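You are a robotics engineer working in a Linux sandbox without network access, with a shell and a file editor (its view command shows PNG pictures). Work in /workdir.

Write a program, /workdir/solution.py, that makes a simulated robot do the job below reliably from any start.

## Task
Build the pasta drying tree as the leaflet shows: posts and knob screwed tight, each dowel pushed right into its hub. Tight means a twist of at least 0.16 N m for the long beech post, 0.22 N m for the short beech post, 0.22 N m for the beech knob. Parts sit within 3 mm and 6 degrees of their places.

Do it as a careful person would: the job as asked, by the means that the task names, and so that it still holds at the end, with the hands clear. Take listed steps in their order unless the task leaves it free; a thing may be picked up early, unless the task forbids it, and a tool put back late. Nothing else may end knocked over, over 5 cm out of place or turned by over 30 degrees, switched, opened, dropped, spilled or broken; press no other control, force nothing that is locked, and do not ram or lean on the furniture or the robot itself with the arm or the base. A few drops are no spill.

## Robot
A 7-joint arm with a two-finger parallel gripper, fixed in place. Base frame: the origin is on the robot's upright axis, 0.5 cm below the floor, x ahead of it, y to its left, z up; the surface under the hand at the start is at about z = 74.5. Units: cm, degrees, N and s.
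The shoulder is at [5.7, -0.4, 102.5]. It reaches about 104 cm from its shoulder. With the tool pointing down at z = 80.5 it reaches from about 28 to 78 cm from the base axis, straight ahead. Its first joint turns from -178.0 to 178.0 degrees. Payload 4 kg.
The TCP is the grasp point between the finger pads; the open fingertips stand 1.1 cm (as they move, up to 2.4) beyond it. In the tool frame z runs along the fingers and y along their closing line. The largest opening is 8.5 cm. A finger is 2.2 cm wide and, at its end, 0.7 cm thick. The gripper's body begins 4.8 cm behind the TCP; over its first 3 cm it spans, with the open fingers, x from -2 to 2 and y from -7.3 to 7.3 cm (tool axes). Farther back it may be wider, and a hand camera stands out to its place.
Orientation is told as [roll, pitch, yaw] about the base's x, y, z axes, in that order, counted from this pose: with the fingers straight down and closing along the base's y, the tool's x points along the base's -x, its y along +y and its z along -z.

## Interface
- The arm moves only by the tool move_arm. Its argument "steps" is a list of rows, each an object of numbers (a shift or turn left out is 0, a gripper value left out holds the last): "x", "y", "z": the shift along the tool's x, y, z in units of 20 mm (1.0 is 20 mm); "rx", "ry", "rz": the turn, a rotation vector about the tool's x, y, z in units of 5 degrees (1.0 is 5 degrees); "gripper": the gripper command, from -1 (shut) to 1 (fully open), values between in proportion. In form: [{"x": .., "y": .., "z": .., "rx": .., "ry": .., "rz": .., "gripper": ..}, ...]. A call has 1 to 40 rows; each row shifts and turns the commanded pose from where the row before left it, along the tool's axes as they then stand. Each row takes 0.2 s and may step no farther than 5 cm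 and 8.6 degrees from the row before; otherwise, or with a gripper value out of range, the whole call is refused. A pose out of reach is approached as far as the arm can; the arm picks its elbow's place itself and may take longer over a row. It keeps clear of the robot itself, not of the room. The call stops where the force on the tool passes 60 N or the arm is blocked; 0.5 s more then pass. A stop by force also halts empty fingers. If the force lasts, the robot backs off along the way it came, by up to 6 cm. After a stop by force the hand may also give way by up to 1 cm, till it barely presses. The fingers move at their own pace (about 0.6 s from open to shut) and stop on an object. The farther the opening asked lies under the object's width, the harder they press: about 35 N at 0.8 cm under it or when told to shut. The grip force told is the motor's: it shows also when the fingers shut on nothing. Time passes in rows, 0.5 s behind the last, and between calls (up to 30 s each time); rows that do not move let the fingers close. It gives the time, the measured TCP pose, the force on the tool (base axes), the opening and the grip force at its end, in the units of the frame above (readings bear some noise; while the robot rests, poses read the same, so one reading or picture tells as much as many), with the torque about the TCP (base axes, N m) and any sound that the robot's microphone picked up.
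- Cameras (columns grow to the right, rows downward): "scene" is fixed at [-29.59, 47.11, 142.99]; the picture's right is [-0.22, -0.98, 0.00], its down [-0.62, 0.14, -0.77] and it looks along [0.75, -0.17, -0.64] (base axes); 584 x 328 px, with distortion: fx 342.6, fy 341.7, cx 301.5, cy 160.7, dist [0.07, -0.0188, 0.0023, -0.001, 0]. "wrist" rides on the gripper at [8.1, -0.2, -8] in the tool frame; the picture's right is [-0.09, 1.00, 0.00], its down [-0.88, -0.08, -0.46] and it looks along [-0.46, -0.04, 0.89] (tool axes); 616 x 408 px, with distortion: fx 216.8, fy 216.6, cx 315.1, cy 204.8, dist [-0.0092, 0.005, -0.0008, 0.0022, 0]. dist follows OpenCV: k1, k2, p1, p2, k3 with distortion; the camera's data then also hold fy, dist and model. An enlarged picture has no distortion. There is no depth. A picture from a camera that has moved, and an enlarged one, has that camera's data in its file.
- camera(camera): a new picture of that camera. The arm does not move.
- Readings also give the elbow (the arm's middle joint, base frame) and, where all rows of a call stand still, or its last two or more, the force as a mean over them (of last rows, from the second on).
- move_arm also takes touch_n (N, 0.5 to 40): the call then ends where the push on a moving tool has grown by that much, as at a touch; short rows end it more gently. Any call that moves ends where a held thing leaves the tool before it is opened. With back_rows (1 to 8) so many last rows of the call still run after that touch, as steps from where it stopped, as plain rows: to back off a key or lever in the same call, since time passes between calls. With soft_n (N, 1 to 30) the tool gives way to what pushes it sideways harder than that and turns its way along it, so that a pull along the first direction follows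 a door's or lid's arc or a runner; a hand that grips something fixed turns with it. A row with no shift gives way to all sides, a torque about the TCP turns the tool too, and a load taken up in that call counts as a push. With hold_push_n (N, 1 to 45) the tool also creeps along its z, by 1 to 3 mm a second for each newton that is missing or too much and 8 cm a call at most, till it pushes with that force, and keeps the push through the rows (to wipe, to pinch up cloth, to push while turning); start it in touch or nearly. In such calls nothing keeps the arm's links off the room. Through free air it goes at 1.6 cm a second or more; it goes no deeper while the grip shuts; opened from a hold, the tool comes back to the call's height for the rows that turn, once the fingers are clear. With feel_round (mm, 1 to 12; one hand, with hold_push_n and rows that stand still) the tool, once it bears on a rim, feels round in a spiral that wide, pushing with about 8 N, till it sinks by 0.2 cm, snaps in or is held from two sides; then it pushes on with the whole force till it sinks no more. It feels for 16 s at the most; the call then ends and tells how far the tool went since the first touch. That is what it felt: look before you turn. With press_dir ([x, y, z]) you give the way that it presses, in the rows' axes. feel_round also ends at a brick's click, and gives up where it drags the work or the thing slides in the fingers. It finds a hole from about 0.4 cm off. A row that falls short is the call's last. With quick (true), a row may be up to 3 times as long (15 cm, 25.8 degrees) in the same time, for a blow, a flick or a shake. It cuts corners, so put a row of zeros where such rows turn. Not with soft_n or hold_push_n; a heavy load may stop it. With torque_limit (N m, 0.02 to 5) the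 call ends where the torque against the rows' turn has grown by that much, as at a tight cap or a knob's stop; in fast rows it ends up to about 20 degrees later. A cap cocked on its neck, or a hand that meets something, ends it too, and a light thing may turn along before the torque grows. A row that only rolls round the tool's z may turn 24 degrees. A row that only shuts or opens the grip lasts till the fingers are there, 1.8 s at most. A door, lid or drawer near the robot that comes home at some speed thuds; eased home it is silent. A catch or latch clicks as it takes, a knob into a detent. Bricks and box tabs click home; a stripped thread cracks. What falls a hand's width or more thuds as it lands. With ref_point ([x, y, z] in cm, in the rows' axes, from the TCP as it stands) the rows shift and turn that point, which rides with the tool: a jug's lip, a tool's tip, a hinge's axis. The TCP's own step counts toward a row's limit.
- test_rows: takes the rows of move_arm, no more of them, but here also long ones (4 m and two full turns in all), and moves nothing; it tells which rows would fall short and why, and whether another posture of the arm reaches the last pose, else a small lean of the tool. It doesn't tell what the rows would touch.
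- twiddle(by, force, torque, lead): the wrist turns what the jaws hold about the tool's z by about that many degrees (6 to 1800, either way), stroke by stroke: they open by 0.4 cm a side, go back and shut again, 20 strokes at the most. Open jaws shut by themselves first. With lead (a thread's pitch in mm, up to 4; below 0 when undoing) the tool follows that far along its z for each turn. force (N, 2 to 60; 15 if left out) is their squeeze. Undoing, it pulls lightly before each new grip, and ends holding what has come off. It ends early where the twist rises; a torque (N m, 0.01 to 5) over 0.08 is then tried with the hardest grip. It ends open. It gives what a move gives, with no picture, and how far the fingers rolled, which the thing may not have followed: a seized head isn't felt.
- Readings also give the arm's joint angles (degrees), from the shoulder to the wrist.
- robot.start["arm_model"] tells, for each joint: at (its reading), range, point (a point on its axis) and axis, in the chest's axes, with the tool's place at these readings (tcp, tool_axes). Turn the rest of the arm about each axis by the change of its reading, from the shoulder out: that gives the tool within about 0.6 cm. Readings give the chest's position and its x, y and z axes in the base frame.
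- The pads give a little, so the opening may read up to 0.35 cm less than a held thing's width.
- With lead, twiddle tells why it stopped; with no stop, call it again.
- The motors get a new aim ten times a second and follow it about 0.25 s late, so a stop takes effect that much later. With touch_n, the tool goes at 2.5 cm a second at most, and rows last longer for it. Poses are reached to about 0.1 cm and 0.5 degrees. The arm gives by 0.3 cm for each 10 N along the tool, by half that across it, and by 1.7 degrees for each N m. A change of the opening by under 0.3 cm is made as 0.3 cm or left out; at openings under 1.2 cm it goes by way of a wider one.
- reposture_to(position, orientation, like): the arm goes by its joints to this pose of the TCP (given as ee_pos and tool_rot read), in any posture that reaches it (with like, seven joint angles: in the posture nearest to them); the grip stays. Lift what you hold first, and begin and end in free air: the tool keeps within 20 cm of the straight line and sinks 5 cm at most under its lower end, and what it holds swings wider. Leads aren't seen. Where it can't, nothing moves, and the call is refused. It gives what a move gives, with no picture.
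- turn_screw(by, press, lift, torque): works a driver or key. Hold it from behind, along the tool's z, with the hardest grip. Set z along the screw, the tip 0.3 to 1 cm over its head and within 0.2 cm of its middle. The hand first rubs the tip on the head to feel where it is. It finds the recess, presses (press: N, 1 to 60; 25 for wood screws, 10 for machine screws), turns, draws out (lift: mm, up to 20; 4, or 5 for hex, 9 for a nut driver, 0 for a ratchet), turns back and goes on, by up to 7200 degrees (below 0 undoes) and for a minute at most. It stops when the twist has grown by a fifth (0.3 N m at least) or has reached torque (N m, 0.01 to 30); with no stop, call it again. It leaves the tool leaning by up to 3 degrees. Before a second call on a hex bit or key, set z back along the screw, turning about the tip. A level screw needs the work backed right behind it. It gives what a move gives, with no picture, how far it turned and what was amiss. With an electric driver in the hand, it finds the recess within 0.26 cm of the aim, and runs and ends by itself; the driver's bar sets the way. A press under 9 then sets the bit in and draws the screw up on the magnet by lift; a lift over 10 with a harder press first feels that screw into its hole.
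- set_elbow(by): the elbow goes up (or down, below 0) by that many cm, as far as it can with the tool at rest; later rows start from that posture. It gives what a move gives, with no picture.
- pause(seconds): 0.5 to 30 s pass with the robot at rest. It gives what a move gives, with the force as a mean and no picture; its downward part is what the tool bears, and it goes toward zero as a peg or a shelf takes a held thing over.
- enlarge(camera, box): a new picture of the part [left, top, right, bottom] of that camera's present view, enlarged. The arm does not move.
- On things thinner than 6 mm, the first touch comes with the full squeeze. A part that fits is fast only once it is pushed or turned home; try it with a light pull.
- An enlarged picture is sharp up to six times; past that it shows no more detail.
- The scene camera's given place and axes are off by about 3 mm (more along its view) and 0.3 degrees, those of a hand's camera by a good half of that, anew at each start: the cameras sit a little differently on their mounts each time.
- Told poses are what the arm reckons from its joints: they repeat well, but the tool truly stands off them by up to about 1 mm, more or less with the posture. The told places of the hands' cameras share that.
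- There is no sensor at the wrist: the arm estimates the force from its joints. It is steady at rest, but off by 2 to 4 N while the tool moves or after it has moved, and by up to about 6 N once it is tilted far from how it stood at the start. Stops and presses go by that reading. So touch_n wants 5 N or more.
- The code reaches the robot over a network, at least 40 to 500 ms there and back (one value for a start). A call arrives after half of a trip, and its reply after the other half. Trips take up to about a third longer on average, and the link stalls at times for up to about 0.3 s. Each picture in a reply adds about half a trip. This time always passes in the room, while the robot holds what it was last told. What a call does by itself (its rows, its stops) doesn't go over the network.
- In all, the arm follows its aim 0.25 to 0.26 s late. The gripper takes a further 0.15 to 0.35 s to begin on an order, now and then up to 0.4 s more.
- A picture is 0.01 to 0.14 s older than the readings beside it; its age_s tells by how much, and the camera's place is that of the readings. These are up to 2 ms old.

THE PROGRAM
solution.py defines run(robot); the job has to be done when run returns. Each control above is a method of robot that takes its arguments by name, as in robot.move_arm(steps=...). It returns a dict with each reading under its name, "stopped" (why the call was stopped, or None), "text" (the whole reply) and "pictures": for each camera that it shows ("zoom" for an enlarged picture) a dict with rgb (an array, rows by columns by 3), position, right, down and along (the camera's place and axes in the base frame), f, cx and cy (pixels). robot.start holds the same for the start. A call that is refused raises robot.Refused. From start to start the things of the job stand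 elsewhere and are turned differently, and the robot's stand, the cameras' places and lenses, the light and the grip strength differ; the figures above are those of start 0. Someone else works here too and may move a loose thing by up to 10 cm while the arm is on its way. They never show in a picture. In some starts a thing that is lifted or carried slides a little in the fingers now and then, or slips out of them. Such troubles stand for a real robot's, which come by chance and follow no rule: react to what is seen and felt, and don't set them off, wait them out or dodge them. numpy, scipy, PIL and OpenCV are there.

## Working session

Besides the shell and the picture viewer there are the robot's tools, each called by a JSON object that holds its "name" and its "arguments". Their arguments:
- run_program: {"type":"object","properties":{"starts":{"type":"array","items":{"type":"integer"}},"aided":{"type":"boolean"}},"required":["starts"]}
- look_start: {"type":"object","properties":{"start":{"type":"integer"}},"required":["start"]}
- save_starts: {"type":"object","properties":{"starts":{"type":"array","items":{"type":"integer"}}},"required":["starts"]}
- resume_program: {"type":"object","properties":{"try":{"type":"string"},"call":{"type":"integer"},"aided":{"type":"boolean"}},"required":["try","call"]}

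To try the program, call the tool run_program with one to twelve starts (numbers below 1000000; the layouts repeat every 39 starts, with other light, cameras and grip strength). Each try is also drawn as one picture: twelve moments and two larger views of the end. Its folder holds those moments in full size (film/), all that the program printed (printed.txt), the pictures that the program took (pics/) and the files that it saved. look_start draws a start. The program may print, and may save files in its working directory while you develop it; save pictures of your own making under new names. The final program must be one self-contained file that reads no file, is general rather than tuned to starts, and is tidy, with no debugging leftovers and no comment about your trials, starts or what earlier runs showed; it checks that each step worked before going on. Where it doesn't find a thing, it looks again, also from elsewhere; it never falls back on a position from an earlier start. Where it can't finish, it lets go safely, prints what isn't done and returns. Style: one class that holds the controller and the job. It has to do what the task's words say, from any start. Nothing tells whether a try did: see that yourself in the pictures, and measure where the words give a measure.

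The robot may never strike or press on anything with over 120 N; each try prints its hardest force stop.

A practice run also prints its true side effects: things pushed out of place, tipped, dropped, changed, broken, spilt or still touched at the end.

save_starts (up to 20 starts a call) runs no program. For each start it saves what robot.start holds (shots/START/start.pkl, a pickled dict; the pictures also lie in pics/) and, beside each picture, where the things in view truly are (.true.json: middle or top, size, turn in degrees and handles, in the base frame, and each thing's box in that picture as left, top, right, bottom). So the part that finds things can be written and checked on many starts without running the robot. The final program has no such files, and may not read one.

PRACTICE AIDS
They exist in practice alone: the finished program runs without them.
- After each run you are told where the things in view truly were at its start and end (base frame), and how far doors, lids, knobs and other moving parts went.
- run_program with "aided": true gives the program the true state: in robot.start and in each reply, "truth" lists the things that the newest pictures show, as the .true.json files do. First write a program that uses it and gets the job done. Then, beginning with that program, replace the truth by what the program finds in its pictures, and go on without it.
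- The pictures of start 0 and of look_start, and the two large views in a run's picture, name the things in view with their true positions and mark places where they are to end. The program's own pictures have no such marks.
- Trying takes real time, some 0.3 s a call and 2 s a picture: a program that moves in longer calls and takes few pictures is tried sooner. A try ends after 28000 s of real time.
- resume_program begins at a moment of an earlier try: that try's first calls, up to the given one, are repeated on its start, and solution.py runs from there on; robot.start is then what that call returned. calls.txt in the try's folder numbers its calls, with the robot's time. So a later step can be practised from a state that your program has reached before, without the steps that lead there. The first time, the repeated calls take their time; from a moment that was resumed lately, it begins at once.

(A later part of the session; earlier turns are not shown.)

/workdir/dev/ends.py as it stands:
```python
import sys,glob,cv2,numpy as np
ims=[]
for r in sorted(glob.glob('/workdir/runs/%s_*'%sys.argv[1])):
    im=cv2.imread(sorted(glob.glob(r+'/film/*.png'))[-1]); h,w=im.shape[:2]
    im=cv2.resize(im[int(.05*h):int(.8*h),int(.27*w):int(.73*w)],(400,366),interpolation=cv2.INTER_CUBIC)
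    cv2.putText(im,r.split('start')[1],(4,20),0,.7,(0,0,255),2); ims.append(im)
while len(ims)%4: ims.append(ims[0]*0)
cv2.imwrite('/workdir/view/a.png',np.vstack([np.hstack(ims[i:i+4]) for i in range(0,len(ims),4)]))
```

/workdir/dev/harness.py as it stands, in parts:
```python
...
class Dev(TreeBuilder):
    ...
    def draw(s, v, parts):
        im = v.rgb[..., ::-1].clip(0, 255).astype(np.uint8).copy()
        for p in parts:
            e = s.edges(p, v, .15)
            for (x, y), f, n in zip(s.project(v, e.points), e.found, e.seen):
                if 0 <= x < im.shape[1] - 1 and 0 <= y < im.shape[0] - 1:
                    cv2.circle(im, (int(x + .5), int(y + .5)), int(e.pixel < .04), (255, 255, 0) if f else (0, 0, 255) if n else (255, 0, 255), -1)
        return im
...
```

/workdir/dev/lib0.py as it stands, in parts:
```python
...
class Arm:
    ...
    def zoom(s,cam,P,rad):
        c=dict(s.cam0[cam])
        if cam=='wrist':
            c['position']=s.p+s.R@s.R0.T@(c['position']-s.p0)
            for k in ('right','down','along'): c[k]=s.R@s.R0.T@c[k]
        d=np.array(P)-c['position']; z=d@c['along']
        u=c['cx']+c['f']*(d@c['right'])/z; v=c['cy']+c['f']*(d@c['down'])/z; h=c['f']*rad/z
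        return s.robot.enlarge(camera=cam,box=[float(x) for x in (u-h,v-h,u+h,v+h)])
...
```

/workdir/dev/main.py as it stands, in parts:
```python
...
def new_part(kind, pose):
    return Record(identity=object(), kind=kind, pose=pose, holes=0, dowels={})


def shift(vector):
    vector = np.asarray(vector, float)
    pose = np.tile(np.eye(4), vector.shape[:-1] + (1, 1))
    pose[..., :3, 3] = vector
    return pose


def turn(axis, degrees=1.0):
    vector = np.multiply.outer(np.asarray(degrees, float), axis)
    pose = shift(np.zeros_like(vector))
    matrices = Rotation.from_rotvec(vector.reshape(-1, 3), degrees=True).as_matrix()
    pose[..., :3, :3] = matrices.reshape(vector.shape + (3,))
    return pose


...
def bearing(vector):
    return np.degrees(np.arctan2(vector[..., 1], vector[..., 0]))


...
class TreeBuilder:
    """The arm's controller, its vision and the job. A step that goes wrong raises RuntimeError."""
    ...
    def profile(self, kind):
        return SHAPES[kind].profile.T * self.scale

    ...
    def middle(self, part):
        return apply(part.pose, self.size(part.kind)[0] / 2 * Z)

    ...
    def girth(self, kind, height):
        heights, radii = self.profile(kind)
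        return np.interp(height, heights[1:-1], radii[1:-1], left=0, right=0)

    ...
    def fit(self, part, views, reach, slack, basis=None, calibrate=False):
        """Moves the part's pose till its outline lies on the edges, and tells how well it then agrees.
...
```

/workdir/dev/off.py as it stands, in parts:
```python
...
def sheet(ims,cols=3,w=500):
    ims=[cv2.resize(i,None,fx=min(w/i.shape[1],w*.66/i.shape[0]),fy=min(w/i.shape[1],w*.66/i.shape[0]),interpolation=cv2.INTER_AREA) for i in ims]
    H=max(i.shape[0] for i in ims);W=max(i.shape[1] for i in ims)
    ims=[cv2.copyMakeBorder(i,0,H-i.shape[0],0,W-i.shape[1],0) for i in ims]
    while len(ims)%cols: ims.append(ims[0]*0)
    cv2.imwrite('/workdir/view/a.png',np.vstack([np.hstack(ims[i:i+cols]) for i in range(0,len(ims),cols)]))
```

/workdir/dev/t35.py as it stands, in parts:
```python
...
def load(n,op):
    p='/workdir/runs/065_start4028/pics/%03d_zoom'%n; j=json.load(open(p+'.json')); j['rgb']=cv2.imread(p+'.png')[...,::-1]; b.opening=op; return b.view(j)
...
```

```bash
cd /workdir && python dev/ends.py 065 && cat dev/t35.py && cat dev/off.py && cat dev/mk.py && cat runs/065_start4028/printed.txt && ls runs/065_start4028/pics | tail -60 && ls runs | tail -15
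```

```text
from off import *
import json
L=Log('061_start829'); b,_,_,_=L.get([f for f in L.fits if 'pose' in f and f['n']>30][0])
b.tree=[];b.loose=[];b.held=None;b.mount_error=np.eye(4);b.scale=1.012;b.table=74.0
def load(n,op):
    p='/workdir/runs/065_start4028/pics/%03d_zoom'%n; j=json.load(open(p+'.json')); j['rgb']=cv2.imread(p+'.png')[...,::-1]; b.opening=op; return b.view(j)
if __name__=='__main__':
    z=sorted(int(f.split('/')[-1][:3]) for f in glob.glob('/workdir/runs/065_start4028/pics/*zoom.png'))
    print([(n,np.median(load(n,8.5).tint,(0,1))) for n in z[:3]])
    b.neutral=np.median(load(z[1],8.5).tint,(0,1))
    V=[load(272,8.5),load(276,6.4)]
    best=[]
    for h in range(0,360,30):
        w=np.argwhere(V[0].labels[:,:]==WOOD); ray=V[0].pose[:3,:3]@np.r_[(np.array(V[0].rgb.shape[1::-1])/2-V[0].centre)/V[0].f,1]; e=b.eye(V[0]); spot=e+ray*(76.1-e[2])/ray[2]
        p=new_part('knob',b.lying('knob',spot,h,b.table))
        for k in range(2): m=TreeBuilder.fit(b,p,V,1.2,[.5,.5,.3,10,10,20])
        best.append((m,h,p))
    best.sort(key=lambda x:-x[0])
    for m,h,p in best[:4]: print('%.2f'%m,h,b.middle(p),'heading %.0f tilt %.0f'%(bearing(p.pose[:3,2]),np.degrees(np.arcsin(p.pose[2,2]))))
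    print('model tilt',np.degrees(np.arcsin(b.lying('knob',spot,0,74)[2,2])),'tool',b.tool[:3,:3].T, b.joints(b.tool))
    p=best[0][2]; sheet([b.draw(V[0],[p]),PAL[V[0].labels],b.draw(V[1],[p]),PAL[V[1].labels]],4,330)
# offline replay of logged fits
import sys,glob
exec(open('/workdir/dev/main.py').read()+open('/workdir/dev/harness.py').read());KEEP=0
PAL=np.array([[0,0,0],[200,90,30],[190,190,190],[60,160,230],[0,0,220],[0,170,0]],np.uint8)
class Log:
    def __init__(s,run): s.fits,s.pics,s.lens=pickle.load(open('/workdir/runs/%s/log.pkl'%run,'rb'))
    def get(s,f):
        if isinstance(f,int): f=[x for x in s.fits if x['n']==f][-1]
        b=Dev.__new__(Dev);vars(b).update(pickle.loads(zlib.decompress(f['state'])));b.lens=s.lens;vars(b).setdefault('dowel_lightness',getattr(s,'dl',1.));b.quiet=True;vars(b).setdefault('letdowns',[])
        b.robot=Record(n=f['n'],clock=0,truth=f['truth']);views=[];keep=b.tool,b.opening
        for i in f['views']:
            p,b.opening=s.pics[i];views.append(b.view({**p,'rgb':cv2.imdecode(p['rgb'],1)[...,::-1]}))
        b.place_tool(keep[0]);b.opening=keep[1];part=None
        if 'pose' in f:
            part=next((p for p in b.tree+b.loose+[b.held] if p and p.kind==f['kind'] and np.allclose(p.pose,f['pose'],atol=1e-3)),None) or new_part(f['kind'],f['pose']);part.holes=f['holes']
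        return b,part,views,f
def sheet(ims,cols=3,w=500):
    ims=[cv2.resize(i,None,fx=min(w/i.shape[1],w*.66/i.shape[0]),fy=min(w/i.shape[1],w*.66/i.shape[0]),interpolation=cv2.INTER_AREA) for i in ims]
    H=max(i.shape[0] for i in ims);W=max(i.shape[1] for i in ims)
    ims=[cv2.copyMakeBorder(i,0,H-i.shape[0],0,W-i.shape[1],0) for i in ims]
    while len(ims)%cols: ims.append(ims[0]*0)
    cv2.imwrite('/workdir/view/a.png',np.vstack([np.hstack(ims[i:i+cols]) for i in range(0,len(ims),cols)]))
import sys
# mk.py [state=file] [stop=name] [v=1] [extra=file]
o=dict(a.split('=') for a in sys.argv[1:])
s=open('/workdir/dev/main.py').read()+open('/workdir/dev/harness.py').read()
s+='STATE=%r\nSTOP=%r\nVERBOSE=%s\nKEEP=1\n'%(open(o['state']).read() if 'state' in o else None,o.get('stop'),o.get('v',0))
if 'extra' in o: s+=open(o['extra']).read()
compile(s,'s','exec');open('/workdir/solution.py','w').write(s)
Trouble: the knob slipped out of the fingers.
Trouble: the knob looks wrong from close by.
Trouble: the knob is not where it was.
Trouble: the arm was stopped on its way.
Trouble: the arm was stopped on its way.
Trouble: the arm was stopped on its way.
Not done: mount the knob, push in short dowel 1, push in short dowel 2, push in short dowel 3, push in short dowel 4, push in short dowel 5, push in long dowel 1, push in long dowel 2, push in long dowel 3, push in long dowel 4, push in long dowel 5, push in long dowel 6.
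181_zoom.json
181_zoom.png
183_zoom.json
183_zoom.png
193_zoom.json
193_zoom.png
195_zoom.json
195_zoom.png
208_zoom.json
208_zoom.png
211_zoom.json
211_zoom.png
216_zoom.json
216_zoom.png
220_zoom.json
220_zoom.png
222_zoom.json
222_zoom.png
230_zoom.json
230_zoom.png
233_zoom.json
233_zoom.png
237_zoom.json
237_zoom.png
245_zoom.json
245_zoom.png
248_zoom.json
248_zoom.png
250_zoom.json
250_zoom.png
252_zoom.json
252_zoom.png
255_zoom.json
255_zoom.png
257_zoom.json
257_zoom.png
260_zoom.json
260_zoom.png
262_zoom.json
262_zoom.png
264_zoom.json
264_zoom.png
266_zoom.json
266_zoom.png
268_zoom.json
268_zoom.png
272_zoom.json
272_zoom.png
276_zoom.json
276_zoom.png
286_zoom.json
286_zoom.png
290_zoom.json
290_zoom.png
292_zoom.json
292_zoom.png
294_zoom.json
294_zoom.png
296_zoom.json
296_zoom.png
064_start3151
064_start3193
065_start3902
065_start3944
065_start3986
065_start4028
065_start4073
065_start4115
065_start4160
065_start4202
065_start4244
065_start4286
065_start4327
065_start4367
066_start4028
```

View /workdir/view/a.png

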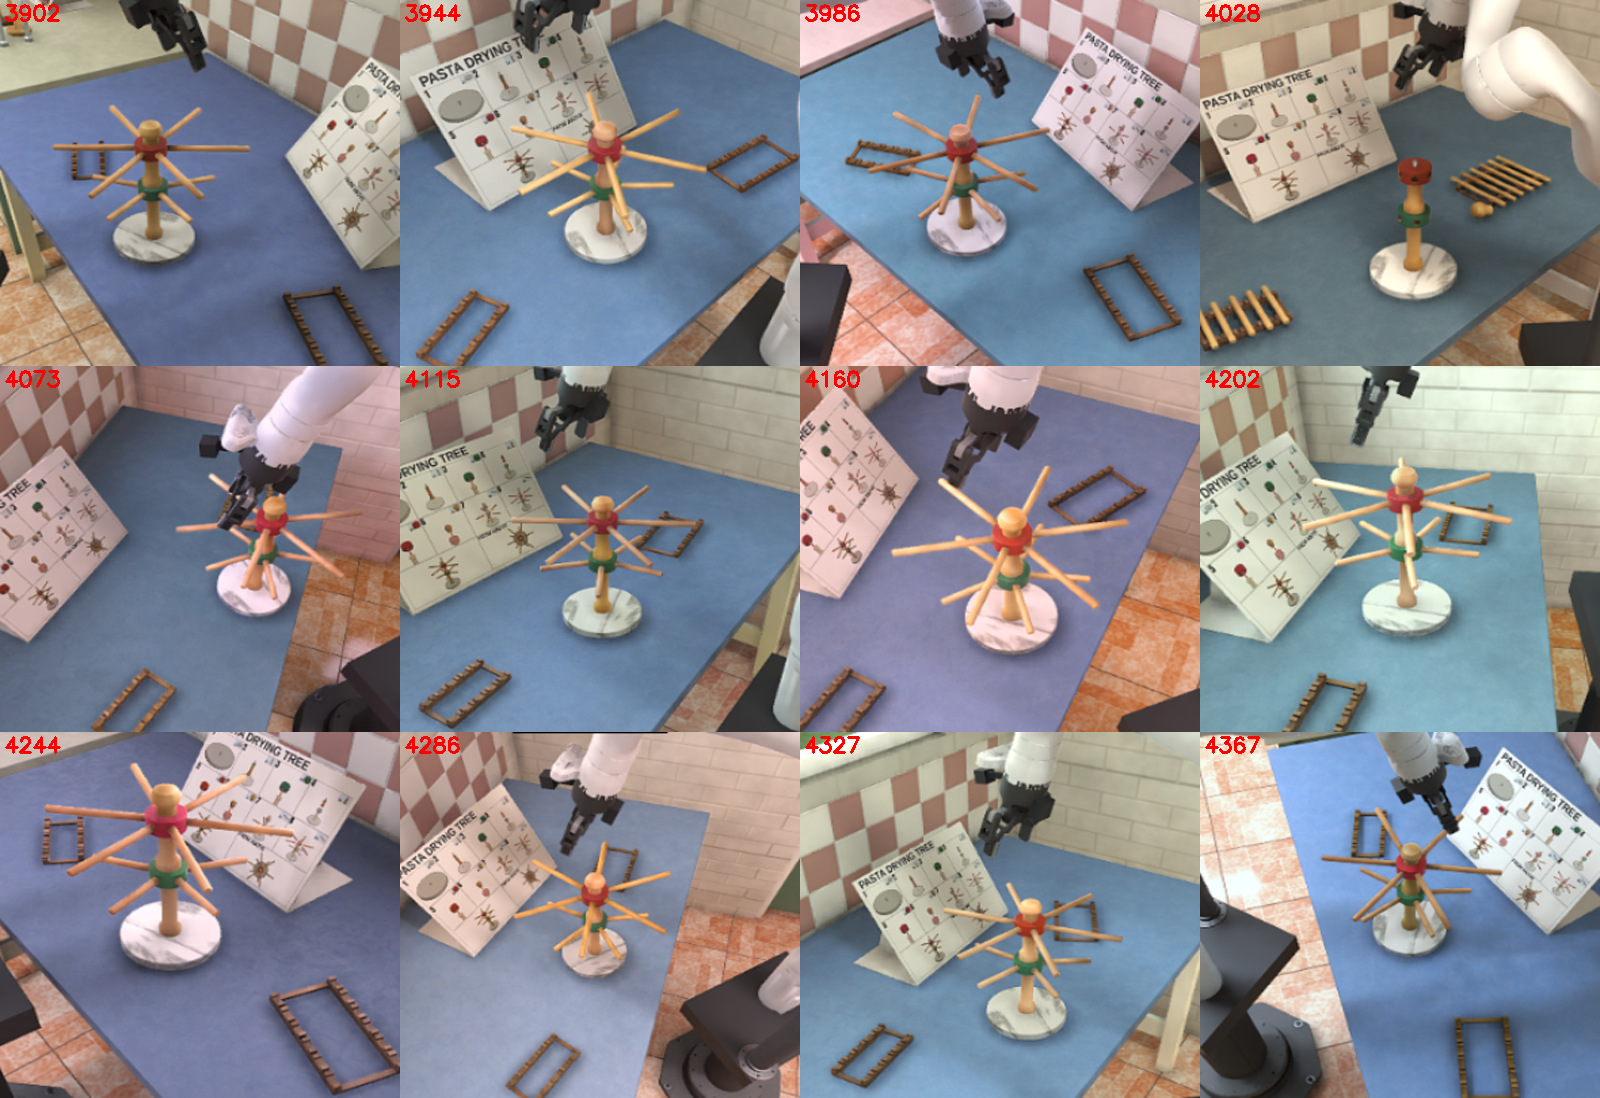

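```bash
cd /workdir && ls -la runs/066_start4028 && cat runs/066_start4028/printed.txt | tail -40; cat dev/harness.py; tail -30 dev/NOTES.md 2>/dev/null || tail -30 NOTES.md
```

```text
total 1604
drwxr-xr-x   3 agent agent    4096 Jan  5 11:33 .
drwxr-xr-x 174 agent agent    4096 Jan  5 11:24 ..
-rw-r--r--   1 agent agent    5206 Jan  1  1970 calls.txt
drwxr-xr-x   2 agent agent    4096 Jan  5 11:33 film
-rw-r--r--   1 agent agent 1610957 Jan  1  1970 film.png
-rw-r--r--   1 agent agent     830 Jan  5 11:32 printed.txt
-rw-r--r--   1 agent agent     143 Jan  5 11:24 solution.py
clock: 800.0
ee_pos: [28.83, 39.81, 115.08]
tool_rot: [0.0, 23.1, -119.9]
contact_force: [-0.3, 1.7, -0.8]
moment: [-0.17, -0.25, 0.13]
gripper_width: 8.51
gripper_force: 0.0
joint angles: [105.7, 57.0, 135.5, 89.7, 107.6, -117.5, -120.4]
elbow: [-2.1, 34.59, 124.99]
out of reach, approached as far as the arm can: row 3 (row 3: the arm would meet the robot's body; short by 1.5 cm and 2.0 degrees)
joints allow a turn about the tool's z of: [50.0, 0.0]
chest position: [-0.0, 0.01, 102.48]
chest axes: [[1.0, 0.0, 0.0], [0.0, 1.0, 0.0], [0.0, 0.0, 1.0]]
[105.7, 56.9, 135.5, 89.7, 107.7, -117.6, -120.4] [-2.01, 34.58, 125.11] clock: 800.9
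ee_pos: [28.86, 39.78, 115.1]
tool_rot: [-0.1, 23.1, -120.0]
contact_force: [-0.3, 1.7, -0.8]
moment: [-0.18, -0.24, 0.14]
gripper_width: 8.51
gripper_force: 0.2
joint angles: [105.7, 56.


# ======================= development harness =======================
import pickle, time, base64, zlib, traceback
np.set_printoptions(precision=2, suppress=True, linewidth=220)
class Spy:
    def __init__(s, robot):
        s._r = robot; s.start = robot.start; s.Refused = robot.Refused; s.n = 0; s.truth = []; s.clock = 0; s.last = robot.start
    def __getattr__(s, name):
        def call(**kw):
            s.n += 1
            r = getattr(s._r, name)(**kw)
            if r.get('truth'): s.truth = r['truth']
            s.clock = r.get('clock', s.clock)
            if 'ee_pos' in r: s.last = r
            if name == 'set_elbow': return r
            if name not in ('move_arm', 'enlarge', 'camera') or r.get('stopped') or 'out of reach' in r['text'] or 'heard' in r['text'] or 'hold_push_n' in kw:
                extra = [l[:150] for l in r['text'].split('\n') if any(w in l for w in ('heard', 'rolled', 'reach', 'stopped', 'felt', 'strokes'))]
                print(f'   #{s.n} t{s.clock:.0f} {name}', np.array(r['ee_pos']), 'F', np.round(r['contact_force']), 'q', np.round(r['joint angles']).astype(int), extra)
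            if 'feel_round' in kw: print('   FEEL', [l for l in r['text'].split('\n') if not l.startswith(('ee_', 'tool_', 'joint', 'elbow', 'chest', 'clock', 'gripper', 'moment', 'contact'))])
            return r
        return call
class Dev(TreeBuilder):
    quiet = False; shots = 0
    def say(s, *a): print(f'   #{s.robot.n} t{s.robot.clock:.0f}', *a)
    def terr(s, p):
        L, _, stud = s.size(p.kind); c = apply(p.pose, (L + stud) / 2 * Z)
        ts = [t for t in s.robot.truth if t['name'].replace('beech ', '').replace('marble ', '') == p.kind]
        if not ts: return ''
        t = min(ts, key=lambda t: norm(c - t['centre'])); o = 'ERR %s tilt %s/%.1f' % (c - t['centre'], t['tilt'], np.degrees(np.arccos(np.clip(p.pose[2, 2], -1, 1))))
        if p.holes: n = 360 / p.holes; o += ' yaw %.1f' % ((bearing(p.pose[:3, 0]) - t['yaw'] + n / 2) % n - n / 2)
        if p.kind == 'base': o += ' S %.3f/%.3f' % (s.scale, t['size'][0] / 17)
        return o
    def draw(s, v, parts):
        im = v.rgb[..., ::-1].clip(0, 255).astype(np.uint8).copy()
        for p in parts:
            e = s.edges(p, v, .15)
            for (x, y), f, n in zip(s.project(v, e.points), e.found, e.seen):
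                if 0 <= x < im.shape[1] - 1 and 0 <= y < im.shape[0] - 1:
                    cv2.circle(im, (int(x + .5), int(y + .5)), int(e.pixel < .04), (255, 255, 0) if f else (0, 0, 255) if n else (255, 0, 255), -1)
        return im
    def pad(s, im):
        k = min(616 / im.shape[1], 400 / im.shape[0]); im = cv2.resize(im, (int(im.shape[1] * k), int(im.shape[0] * k)), interpolation=cv2.INTER_AREA)
        return cv2.copyMakeBorder(im, 0, 400 - im.shape[0], 0, 616 - im.shape[1], 0)
    def fit(s, part, views, reach, slack, basis=None, calibrate=False):
        before = part.pose
        if s.quiet != 1 and KEEP:
            s.fits.append(dict(n=s.robot.n, kind=part.kind, pose=before, holes=part.holes, views=[v.id for v in views], args=(reach, slack, basis, calibrate), state=s.state(), truth=s.robot.truth))
        m = s.merit = super().fit(part, views, reach, slack, basis, calibrate)
        if not s.quiet:
            B = np.eye(3) if basis is None else basis[:3, :3]
            s.say('fit', part.kind, '%.2f' % m, 'd', (part.pose - before)[:3, 3] @ B, (turning(part.pose @ inv(before)) @ B).round(1), s.terr(part))
            cv2.imwrite('o%03d_%s.jpg' % (s.robot.n, part.kind.replace(' ', '')), np.hstack([s.pad(s.draw(v, [part])) for v in views[-2:]]))
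        return m
    def view(s, picture):
        v = super().view(picture); v.id = s.robot.n
        if KEEP: s.pics[v.id] = ({**picture, 'rgb': cv2.imencode('.jpg', picture['rgb'][..., ::-1], [1, 97, cv2.IMWRITE_JPEG_SAMPLING_FACTOR, cv2.IMWRITE_JPEG_SAMPLING_FACTOR_444])[1]}, s.opening)
        return v
    def find_parts(s, chart, views):
        s.quiet = True; f = super().find_parts(chart, views); s.quiet = False
        if KEEP: s.fits.append(dict(n=s.robot.n, kind='survey', views=[v.id for v in views], state=s.state(), truth=s.robot.truth))
        s.say('survey', len(f), 'missing', {k: s.missing(k, f + s.tree + [s.held] * bool(s.held)) for k in SHAPES if s.missing(k, f + s.tree + [s.held] * bool(s.held))})
        cv2.imwrite('o%03d_survey.jpg' % s.robot.n, np.hstack([s.draw(v, f + s.tree)[:400] for v in views]))
        return f
    def route(s, goal):
        t = time.time(); r = super().route(goal)
        if time.time() - t > 3: s.say('slow route %.0fs' % (time.time() - t))
        return r
    def travel(s, goal):
        super().travel(goal); d = inv(s.within_reach(goal)) @ s.tool
        if VERBOSE or norm(d[:3, 3]) > .4: s.say('at', s.tool[:3, 3].round(1), 'off', d[:3, 3], turning(d).round(1), 'q', s.angles.round().astype(int), s.joints(s.tool).round().astype(int))
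    def trim(s, goal):
        super().trim(goal); d = inv(goal) @ s.tool
        if VERBOSE or norm(d[:3, 3]) > .1: s.say('trim off', d[:3, 3], turning(d).round(1))
    def plan_move(s, part, grasps, goals):
        p = super().plan_move(part, grasps, goals)
        s.say('plan', part.kind, s.middle(part).round(1), p and ('cost %.2f' % p.cost, [g is p.grasp for g in grasps].index(True), s.joints(p.tool).round().astype(int).tolist()))
        return p
    def take(s, part, plan):
        super().take(part, plan); s.say('took', part.kind, s.opening, '%.2f' % plan.grasp.width, s.robot.last['gripper_force'])
    def lean(s, hub, hole, e):
        s.quiet = 2
        try: v = super().lean(hub, hole, e)
        finally: s.quiet = False
        s.say('SHORT %.2f/%.2f' % (v + s.shortfall(hub, hole), v), 'pos', apply(inv(s.socket(hub, hole)), s.held.pose[:3, 3]), 'F', (s.robot.last['contact_force'] @ s.socket(hub, hole)[:3, :3]).round(1), 'm %.2f' % s.merit, s.tgap(hub, s.held)); return v
    def tgap(s, hub, d):
        h = [t for t in s.robot.truth if t['name'] == hub.kind]; ds = [t for t in s.robot.truth if t['name'] == d.kind]
        if not (h and ds): return ''
        t = min(ds, key=lambda t: norm(s.middle(d) - t['centre']))
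        return 'true %.2f' % (norm(np.subtract(t['centre'], h[0]['centre'])) - s.size(d.kind)[0] / 2 - (2.94 - HOLE_DEPTH) * s.scale)
    def check_branch(s, hub, hole):
        v = super().check_branch(hub, hole); s.say('GAP %.2f' % v[0], s.tgap(hub, hub.dowels[hole]), 'pitch %.1f' % np.degrees(hub.dowels[hole].pose[2, 2])); return v
    def release(s):
        if s.held and s.held in s.tree and 'dowel' not in s.held.kind: s.say('SET', s.held.kind, (s.tool @ s.in_hand - s.held.pose)[:3, 3], 'F', s.robot.last['contact_force'])
        super().release()
    def state(s):
        return zlib.compress(pickle.dumps({k: v for k, v in vars(s).items() if k not in ('robot', 'lens', 'fits', 'pics', 'ground', 'done')}))
    def persist(s, step, *a):
        name = '_'.join([step.__name__, *map(str, a)]).replace(' ', '')
        if name in s.done and name != 'withdraw': return True
        if s.done and s.done[-1] == STOP: raise KeyboardInterrupt
        print('==', name, 'call', s.robot.n, 't %.0f real %.0f' % (s.robot.clock, time.time() - T0))
        ok = super().persist(step, *a)
        if ok:
            s.done.append(name)
            open('state_%s_%d.b64' % (name, s.robot.n), 'wb').write(base64.b64encode(zlib.compress(pickle.dumps((s.state(), s.ground, s.done, {**s.lens, 'rgb': s.lens['rgb'] * 0}, s.robot.n)))))
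        return ok
def run(robot):
    global T0
    T0 = time.time(); spy = Spy(robot)
    if STATE:
        b = Dev.__new__(Dev); st, b.ground, b.done, b.lens, spy.n = pickle.loads(zlib.decompress(base64.b64decode(STATE)))
        vars(b).update(pickle.loads(zlib.decompress(st))); b.robot = spy; vars(b).setdefault('letdowns', [])
        for p in b.tree + b.loose: vars(p).setdefault('dowels', {})
    else:
        b = Dev(spy); b.done = []
    b.fits = []; b.pics = {}
    try: (globals().get('custom') or Dev.build)(b)
    except KeyboardInterrupt: pass
    except Exception: print('CRASH', traceback.format_exc()[-1200:])
    if KEEP: pickle.dump((b.fits, b.pics, b.lens), open('log.pkl', 'wb'))
    print('END calls', spy.n, 't %.0f real %.0f' % (spy.clock, time.time() - T0), 'mount', b.mount_error[:3, 3], turning(b.mount_error), b.neutral)
    print('\n' * 2600)
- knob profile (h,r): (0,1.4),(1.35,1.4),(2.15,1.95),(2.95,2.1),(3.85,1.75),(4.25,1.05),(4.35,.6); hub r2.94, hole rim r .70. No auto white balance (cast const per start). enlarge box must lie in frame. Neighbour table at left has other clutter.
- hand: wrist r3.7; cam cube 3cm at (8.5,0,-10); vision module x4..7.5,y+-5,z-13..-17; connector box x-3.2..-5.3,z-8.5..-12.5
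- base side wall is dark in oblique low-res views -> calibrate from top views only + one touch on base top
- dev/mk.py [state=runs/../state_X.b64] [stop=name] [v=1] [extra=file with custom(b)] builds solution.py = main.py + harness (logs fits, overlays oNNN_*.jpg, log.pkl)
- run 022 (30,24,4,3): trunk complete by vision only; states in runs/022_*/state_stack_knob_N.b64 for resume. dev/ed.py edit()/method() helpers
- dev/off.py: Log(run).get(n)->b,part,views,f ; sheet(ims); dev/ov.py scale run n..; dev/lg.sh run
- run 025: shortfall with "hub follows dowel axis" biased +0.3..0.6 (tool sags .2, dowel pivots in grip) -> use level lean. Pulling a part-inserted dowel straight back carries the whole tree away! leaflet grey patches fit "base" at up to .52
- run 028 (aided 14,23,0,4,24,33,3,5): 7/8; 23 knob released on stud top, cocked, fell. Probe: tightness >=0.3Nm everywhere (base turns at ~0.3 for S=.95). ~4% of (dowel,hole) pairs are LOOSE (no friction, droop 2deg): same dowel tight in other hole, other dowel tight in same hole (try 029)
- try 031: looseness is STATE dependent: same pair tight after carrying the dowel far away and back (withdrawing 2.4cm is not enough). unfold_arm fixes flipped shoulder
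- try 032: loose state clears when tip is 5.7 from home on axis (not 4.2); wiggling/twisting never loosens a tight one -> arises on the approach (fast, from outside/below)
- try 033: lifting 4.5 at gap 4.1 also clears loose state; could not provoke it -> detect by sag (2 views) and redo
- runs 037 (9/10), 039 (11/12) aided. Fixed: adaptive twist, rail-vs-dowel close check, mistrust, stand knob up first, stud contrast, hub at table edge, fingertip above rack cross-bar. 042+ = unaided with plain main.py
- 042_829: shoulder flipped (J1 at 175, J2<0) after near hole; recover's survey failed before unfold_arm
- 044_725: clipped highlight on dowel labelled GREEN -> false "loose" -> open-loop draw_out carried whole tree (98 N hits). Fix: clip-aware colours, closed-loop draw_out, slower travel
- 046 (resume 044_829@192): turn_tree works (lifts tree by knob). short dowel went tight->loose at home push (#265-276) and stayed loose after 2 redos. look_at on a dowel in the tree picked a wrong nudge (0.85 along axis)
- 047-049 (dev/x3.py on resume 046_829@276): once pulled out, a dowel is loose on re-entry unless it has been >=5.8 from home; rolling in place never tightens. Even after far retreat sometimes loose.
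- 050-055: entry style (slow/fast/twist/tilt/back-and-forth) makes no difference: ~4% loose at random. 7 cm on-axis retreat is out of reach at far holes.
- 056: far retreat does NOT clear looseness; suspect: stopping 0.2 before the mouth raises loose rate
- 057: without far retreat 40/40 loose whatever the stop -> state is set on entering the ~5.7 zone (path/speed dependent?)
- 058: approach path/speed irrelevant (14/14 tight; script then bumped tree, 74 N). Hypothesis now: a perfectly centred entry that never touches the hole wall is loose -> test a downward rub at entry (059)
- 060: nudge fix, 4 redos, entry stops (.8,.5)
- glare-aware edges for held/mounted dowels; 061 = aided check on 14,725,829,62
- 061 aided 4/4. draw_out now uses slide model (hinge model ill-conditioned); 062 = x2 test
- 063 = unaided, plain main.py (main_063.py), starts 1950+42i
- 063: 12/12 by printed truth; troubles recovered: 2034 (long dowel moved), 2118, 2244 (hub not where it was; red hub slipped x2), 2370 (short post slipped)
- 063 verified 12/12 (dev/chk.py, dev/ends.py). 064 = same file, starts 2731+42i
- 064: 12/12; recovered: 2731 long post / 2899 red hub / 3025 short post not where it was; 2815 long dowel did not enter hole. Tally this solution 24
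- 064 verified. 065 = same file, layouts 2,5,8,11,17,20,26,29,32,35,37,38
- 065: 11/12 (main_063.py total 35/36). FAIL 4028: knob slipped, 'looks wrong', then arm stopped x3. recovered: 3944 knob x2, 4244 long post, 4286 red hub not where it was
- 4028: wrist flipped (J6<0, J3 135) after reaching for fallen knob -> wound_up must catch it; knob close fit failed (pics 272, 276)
```

```bash
cd /workdir/dev && python t35.py
```

```text
[(6, array([ 0.1 , -0.14], dtype=float32)), (9, array([ 0.09, -0.11], dtype=float32)), (11, array([-0.07,  0.01], dtype=float32))]
0.66 150 [53.53 23.11 75.62] heading 173 tilt 38
0.66 120 [53.51 23.11 75.63] heading 173 tilt 38
0.66 180 [54.   23.29 75.42] heading 180 tilt 17
0.63 210 [53.78 23.49 75.52] heading -150 tilt 22
model tilt 14.299999999999905 tool [[-0.74 -0.29 -0.6 ]
 [-0.29  0.95 -0.1 ]
 [ 0.6   0.1  -0.79]] [ 36.32  42.4    0.   126.49 144.13  28.23  20.24]
```

View /workdir/view/a.png

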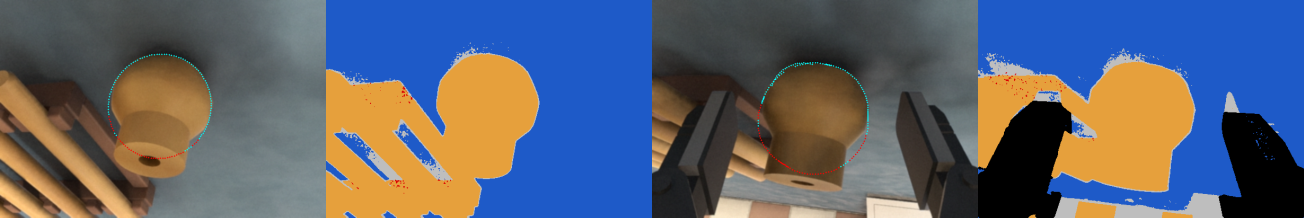

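```bash
cd /workdir/dev && cat > t36.py <<'E'
from t35 import *
z=sorted(int(f.split('/')[-1][:3]) for f in glob.glob('/workdir/runs/065_start4028/pics/*zoom.png'))
b.neutral=np.median(load(z[1],8.5).tint,(0,1))
V=[load(272,8.5),load(276,6.4)]
best=[]
for h in range(0,360,45):
  for t in (-40,-15,14):
    p=new_part('knob',shift([53.8,23.2,76.0])@turn(Z,h)@turn(Y,90-t)@shift(-2.2*Z))
    for k in range(2): m=TreeBuilder.fit(b,p,V,1.2,[.5,.5,.5,10,10,20])
    best.append((m,h,t,p))
best.sort(key=lambda x:-x[0])
for m,h,t,p in best[:8]: print('%.2f'%m,h,t,b.middle(p),'heading %.0f tilt %.0f'%(bearing(p.pose[:3,2]),np.degrees(np.arcsin(p.pose[2,2]))))
p=best[0][3]; sheet([b.draw(V[0],[p]),b.draw(V[1],[p])],2,500)
heights, radii = b.profile('knob')
fine = np.linspace(0, heights[-1], 50)
bal = np.average(fine, weights=b.girth('knob', fine) ** 2); print('balance',bal)
for bb in (bal,bal+.1,bal+.2):
  tilts = np.radians(np.arange(-90, 90, 0.5))[:, None]
  l=(radii * np.cos(tilts) - (heights - bb) * np.sin(tilts)).max(1)
  print([(np.degrees(tilts[i,0]).round(1),l[i].round(3)) for i in range(1,len(l)-1) if l[i]<l[i-1] and l[i]<l[i+1]])
E
python t36.py; grep -n "" ../runs/065_start4028/calls.txt | sed -n '205,300p' | cut -c1-110
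```

```text
0.85 315 -40 [53.41 23.26 76.15] heading 23 tilt -88
0.85 0 -40 [53.41 23.26 76.15] heading 24 tilt -88
0.67 45 -15 [53.06 23.17 76.11] heading 13 tilt -47
0.65 45 -40 [53.42 23.18 76.16] heading 69 tilt -83
0.64 225 14 [53.92 23.53 75.42] heading -149 tilt 19
0.63 0 -15 [52.85 23.13 75.89] heading 14 tilt -25
0.63 180 14 [53.97 23.24 75.49] heading 178 tilt 15
0.62 135 14 [53.87 23.13 75.36] heading 167 tilt 30
balance 2.3544224600928487
[(np.float64(-60.5), np.float64(2.217)), (np.float64(-21.0), np.float64(2.21)), (np.float64(14.0), np.float64(1.958))]
[(np.float64(-21.0), np.float64(2.174)), (np.float64(14.0), np.float64(1.982))]
[(np.float64(-21.0), np.float64(2.138)), (np.float64(14.0), np.float64(2.006))]
205:205 675.8 s move_arm
206:206 679.9 s move_arm
207:207 680.1 s enlarge
208:208 681.1 s set_elbow
209:209 683.8 s move_arm
210:210 684.0 s enlarge
211:211 686.7 s move_arm
212:212 686.9 s enlarge
213:213 689.7 s move_arm
214:214 689.8 s enlarge
215:215 692.6 s move_arm
216:216 692.7 s enlarge
217:217 708.2 s move_arm
218:218 708.5 s enlarge
219:219 710.5 s move_arm
220:220 714.3 s move_arm
221:221 714.6 s enlarge
222:222 717.6 s move_arm
223:223 717.7 s enlarge
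224:224 720.7 s move_arm
225:225 720.9 s enlarge
226:226 723.8 s move_arm
227:227 724.0 s enlarge
228:228 727.0 s move_arm
229:229 727.2 s enlarge
230:230 745.5 s move_arm
231:231 746.8 s move_arm
232:232 746.9 s enlarge
233:233 748.5 s move_arm
234:234 750.5 s move_arm
235:235 754.4 s move_arm
236:236 754.5 s enlarge
237:237 756.9 s move_arm
238:238 759.0 s move_arm
239:239 766.3 s move_arm
240:240 769.6 s move_arm
241:241 770.8 s move_arm
242:242 772.9 s move_arm
243:243 774.8 s set_elbow
244:244 780.1 s move_arm
245:245 781.5 s move_arm
246:246 781.7 s enlarge
247:247 783.7 s move_arm
248:248 788.0 s move_arm
249:249 788.1 s enlarge
250:250 790.7 s move_arm
251:251 790.9 s enlarge
252:252 793.4 s move_arm
253:253 793.6 s enlarge
254:254 797.4 s move_arm
255:255 797.6 s enlarge
256:256 798.7 s set_elbow
257:257 800.0 s move_arm
258:258 801.0 s move_arm
259:259 802.0 s set_elbow
260:260 802.9 s move_arm
261:261 803.8 s move_arm
262:262 804.7 s set_elbow
263:263 805.6 s move_arm
264:264 806.6 s set_elbow
265:265 809.2 s move_arm
```

View /workdir/view/a.png

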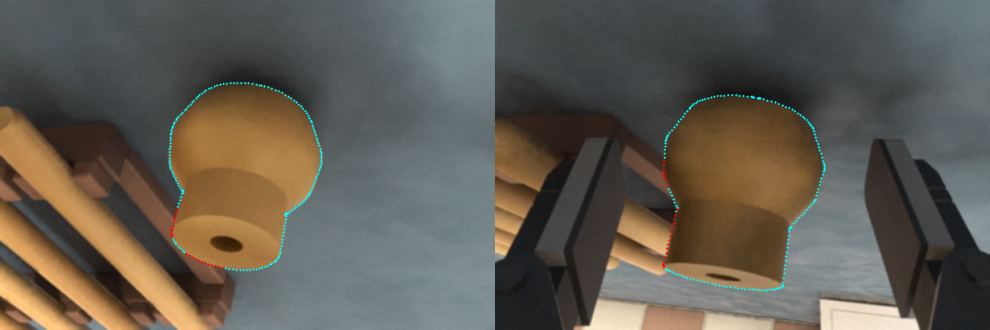

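```bash
cd /workdir; python - <<'E'
import glob,json,collections,re,numpy as np
c=collections.Counter()
for d in glob.glob('shots/*'):
    for f in glob.glob(d+'/**/*scene*.true.json',recursive=True):
        j=json.load(open(f)); j=j if isinstance(j,list) else j.get('things',j)
        for t in j:
            if any(k in t['name'] for k in('knob','post','hub')): c[(t['name'],round(t.get('tilt',-1)/10)*10)]+=1
print(sorted(c.items()))
Q=[]
for f in glob.glob('runs/0[3-6]*/printed.txt'):
    for l in open(f):
        m=re.search(r"#(\d+) .* q \[([^\]]*)\]",l)
        if m and int(m[1])>12: Q.append((f.split('/')[1],int(m[1]),*map(int,m[2].split())))
q=np.array([x[2:] for x in Q]); print(len(q)); print(np.percentile(q,[0,.1,1,50,99,99.9,100],axis=0))
print(collections.Counter(x[0] for x in Q if abs(x[4])>90)); print(collections.Counter(x[0] for x in Q if x[7]<0))
E
cat dev/ed.py
```

```text
[(('green hub', 0), 59), (('long beech post', 0), 2), (('long beech post', 90), 57), (('red hub', 0), 59), (('short beech post', 90), 59)]
def edit(*pairs, f='/workdir/dev/main.py'):
    s=open(f).read()
    for a,b in zip(pairs[::2],pairs[1::2]):
        assert s.count(a)==1,(s.count(a),a)
        s=s.replace(a,b)
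    compile(s,f,'exec');open(f,'w').write(s)
def method(name,new,f='/workdir/dev/main.py'):
    import re
    s=open(f).read();a=s.index('    def %s('%name);m=re.search(r'\n\n(    def |    @|    # ---|\ndef )',s[a:])
    s=s[:a]+new.strip('\n')+s[a+m.start():] if new else s[:a]+s[a+m.start()+2:]
    compile(s,f,'exec');open(f,'w').write(s)Traceback (most recent call last):
  File "<stdin>", line 13, in <module>
ValueError: invalid literal for int() with base 10: '-5.5'
```

```bash
cd /workdir && python - <<'E'
import glob,json,collections,re,numpy as np
Q=[]
for f in glob.glob('runs/0[3-6]*/printed.txt'):
    for l in open(f):
        m=re.search(r"#(\d+) .* q \[([^\]]*)\]",l)
        if m and int(m[1])>12: Q.append((f.split('/')[1],int(m[1]),*map(float,m[2].split())))
q=np.array([x[2:] for x in Q]); print(len(q)); print(np.percentile(q,[0,.1,1,50,99,99.9,100],axis=0).round())
print(collections.Counter(x[0] for x in Q if abs(x[4])>90)); print(collections.Counter(x[0] for x in Q if x[7]<0))
E
grep -h "plan knob" runs/0[3-6]*/printed.txt | grep None | head; ls shots/0 shots/0/pics; python -c "
import json;j=json.load(open([f for f in __import__('glob').glob('/workdir/shots/0/**/*.true.json',recursive=True)][0]));j=j if isinstance(j,list) else j['things'];print([t['name'] for t in j])"
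```

```text
1218
[[-103.  -51. -107.    2.  -68.   21. -176.]
 [ -85.  -50. -103.    4.  -61.   23. -176.]
 [ -68.  -13.  -89.   25.  -38.   32. -176.]
 [  32.   27.   16.   82.   -6.   76.  -21.]
 [ 110.   81.   81.  122.   30.  117.  133.]
 [ 172.   86.  175.  130.   39.  118.  148.]
 [ 172.   86.  176.  134.   58.  119.  157.]]
Counter({'034_start27': 8, '030_start5': 4, '034_start5': 1, '044_start829': 1, '039_start71': 1})
Counter()
   #177 t646 plan knob [48.   0.1 76.7] None
   #149 t539 plan knob [27.2 -8.  75.9] None
shots/0:
pics
start.pkl

shots/0/pics:
000_scene.json
000_scene.png
000_scene.true.json
000_wrist.json
000_wrist.png
000_wrist.true.json
['marble base', 'green hub', 'short dowel', 'short dowel', 'short dowel', 'short dowel', 'short dowel', 'red hub', 'long dowel', 'long dowel', 'long dowel', 'long dowel', 'long dowel', 'long dowel', 'long beech post', 'short beech post']
```

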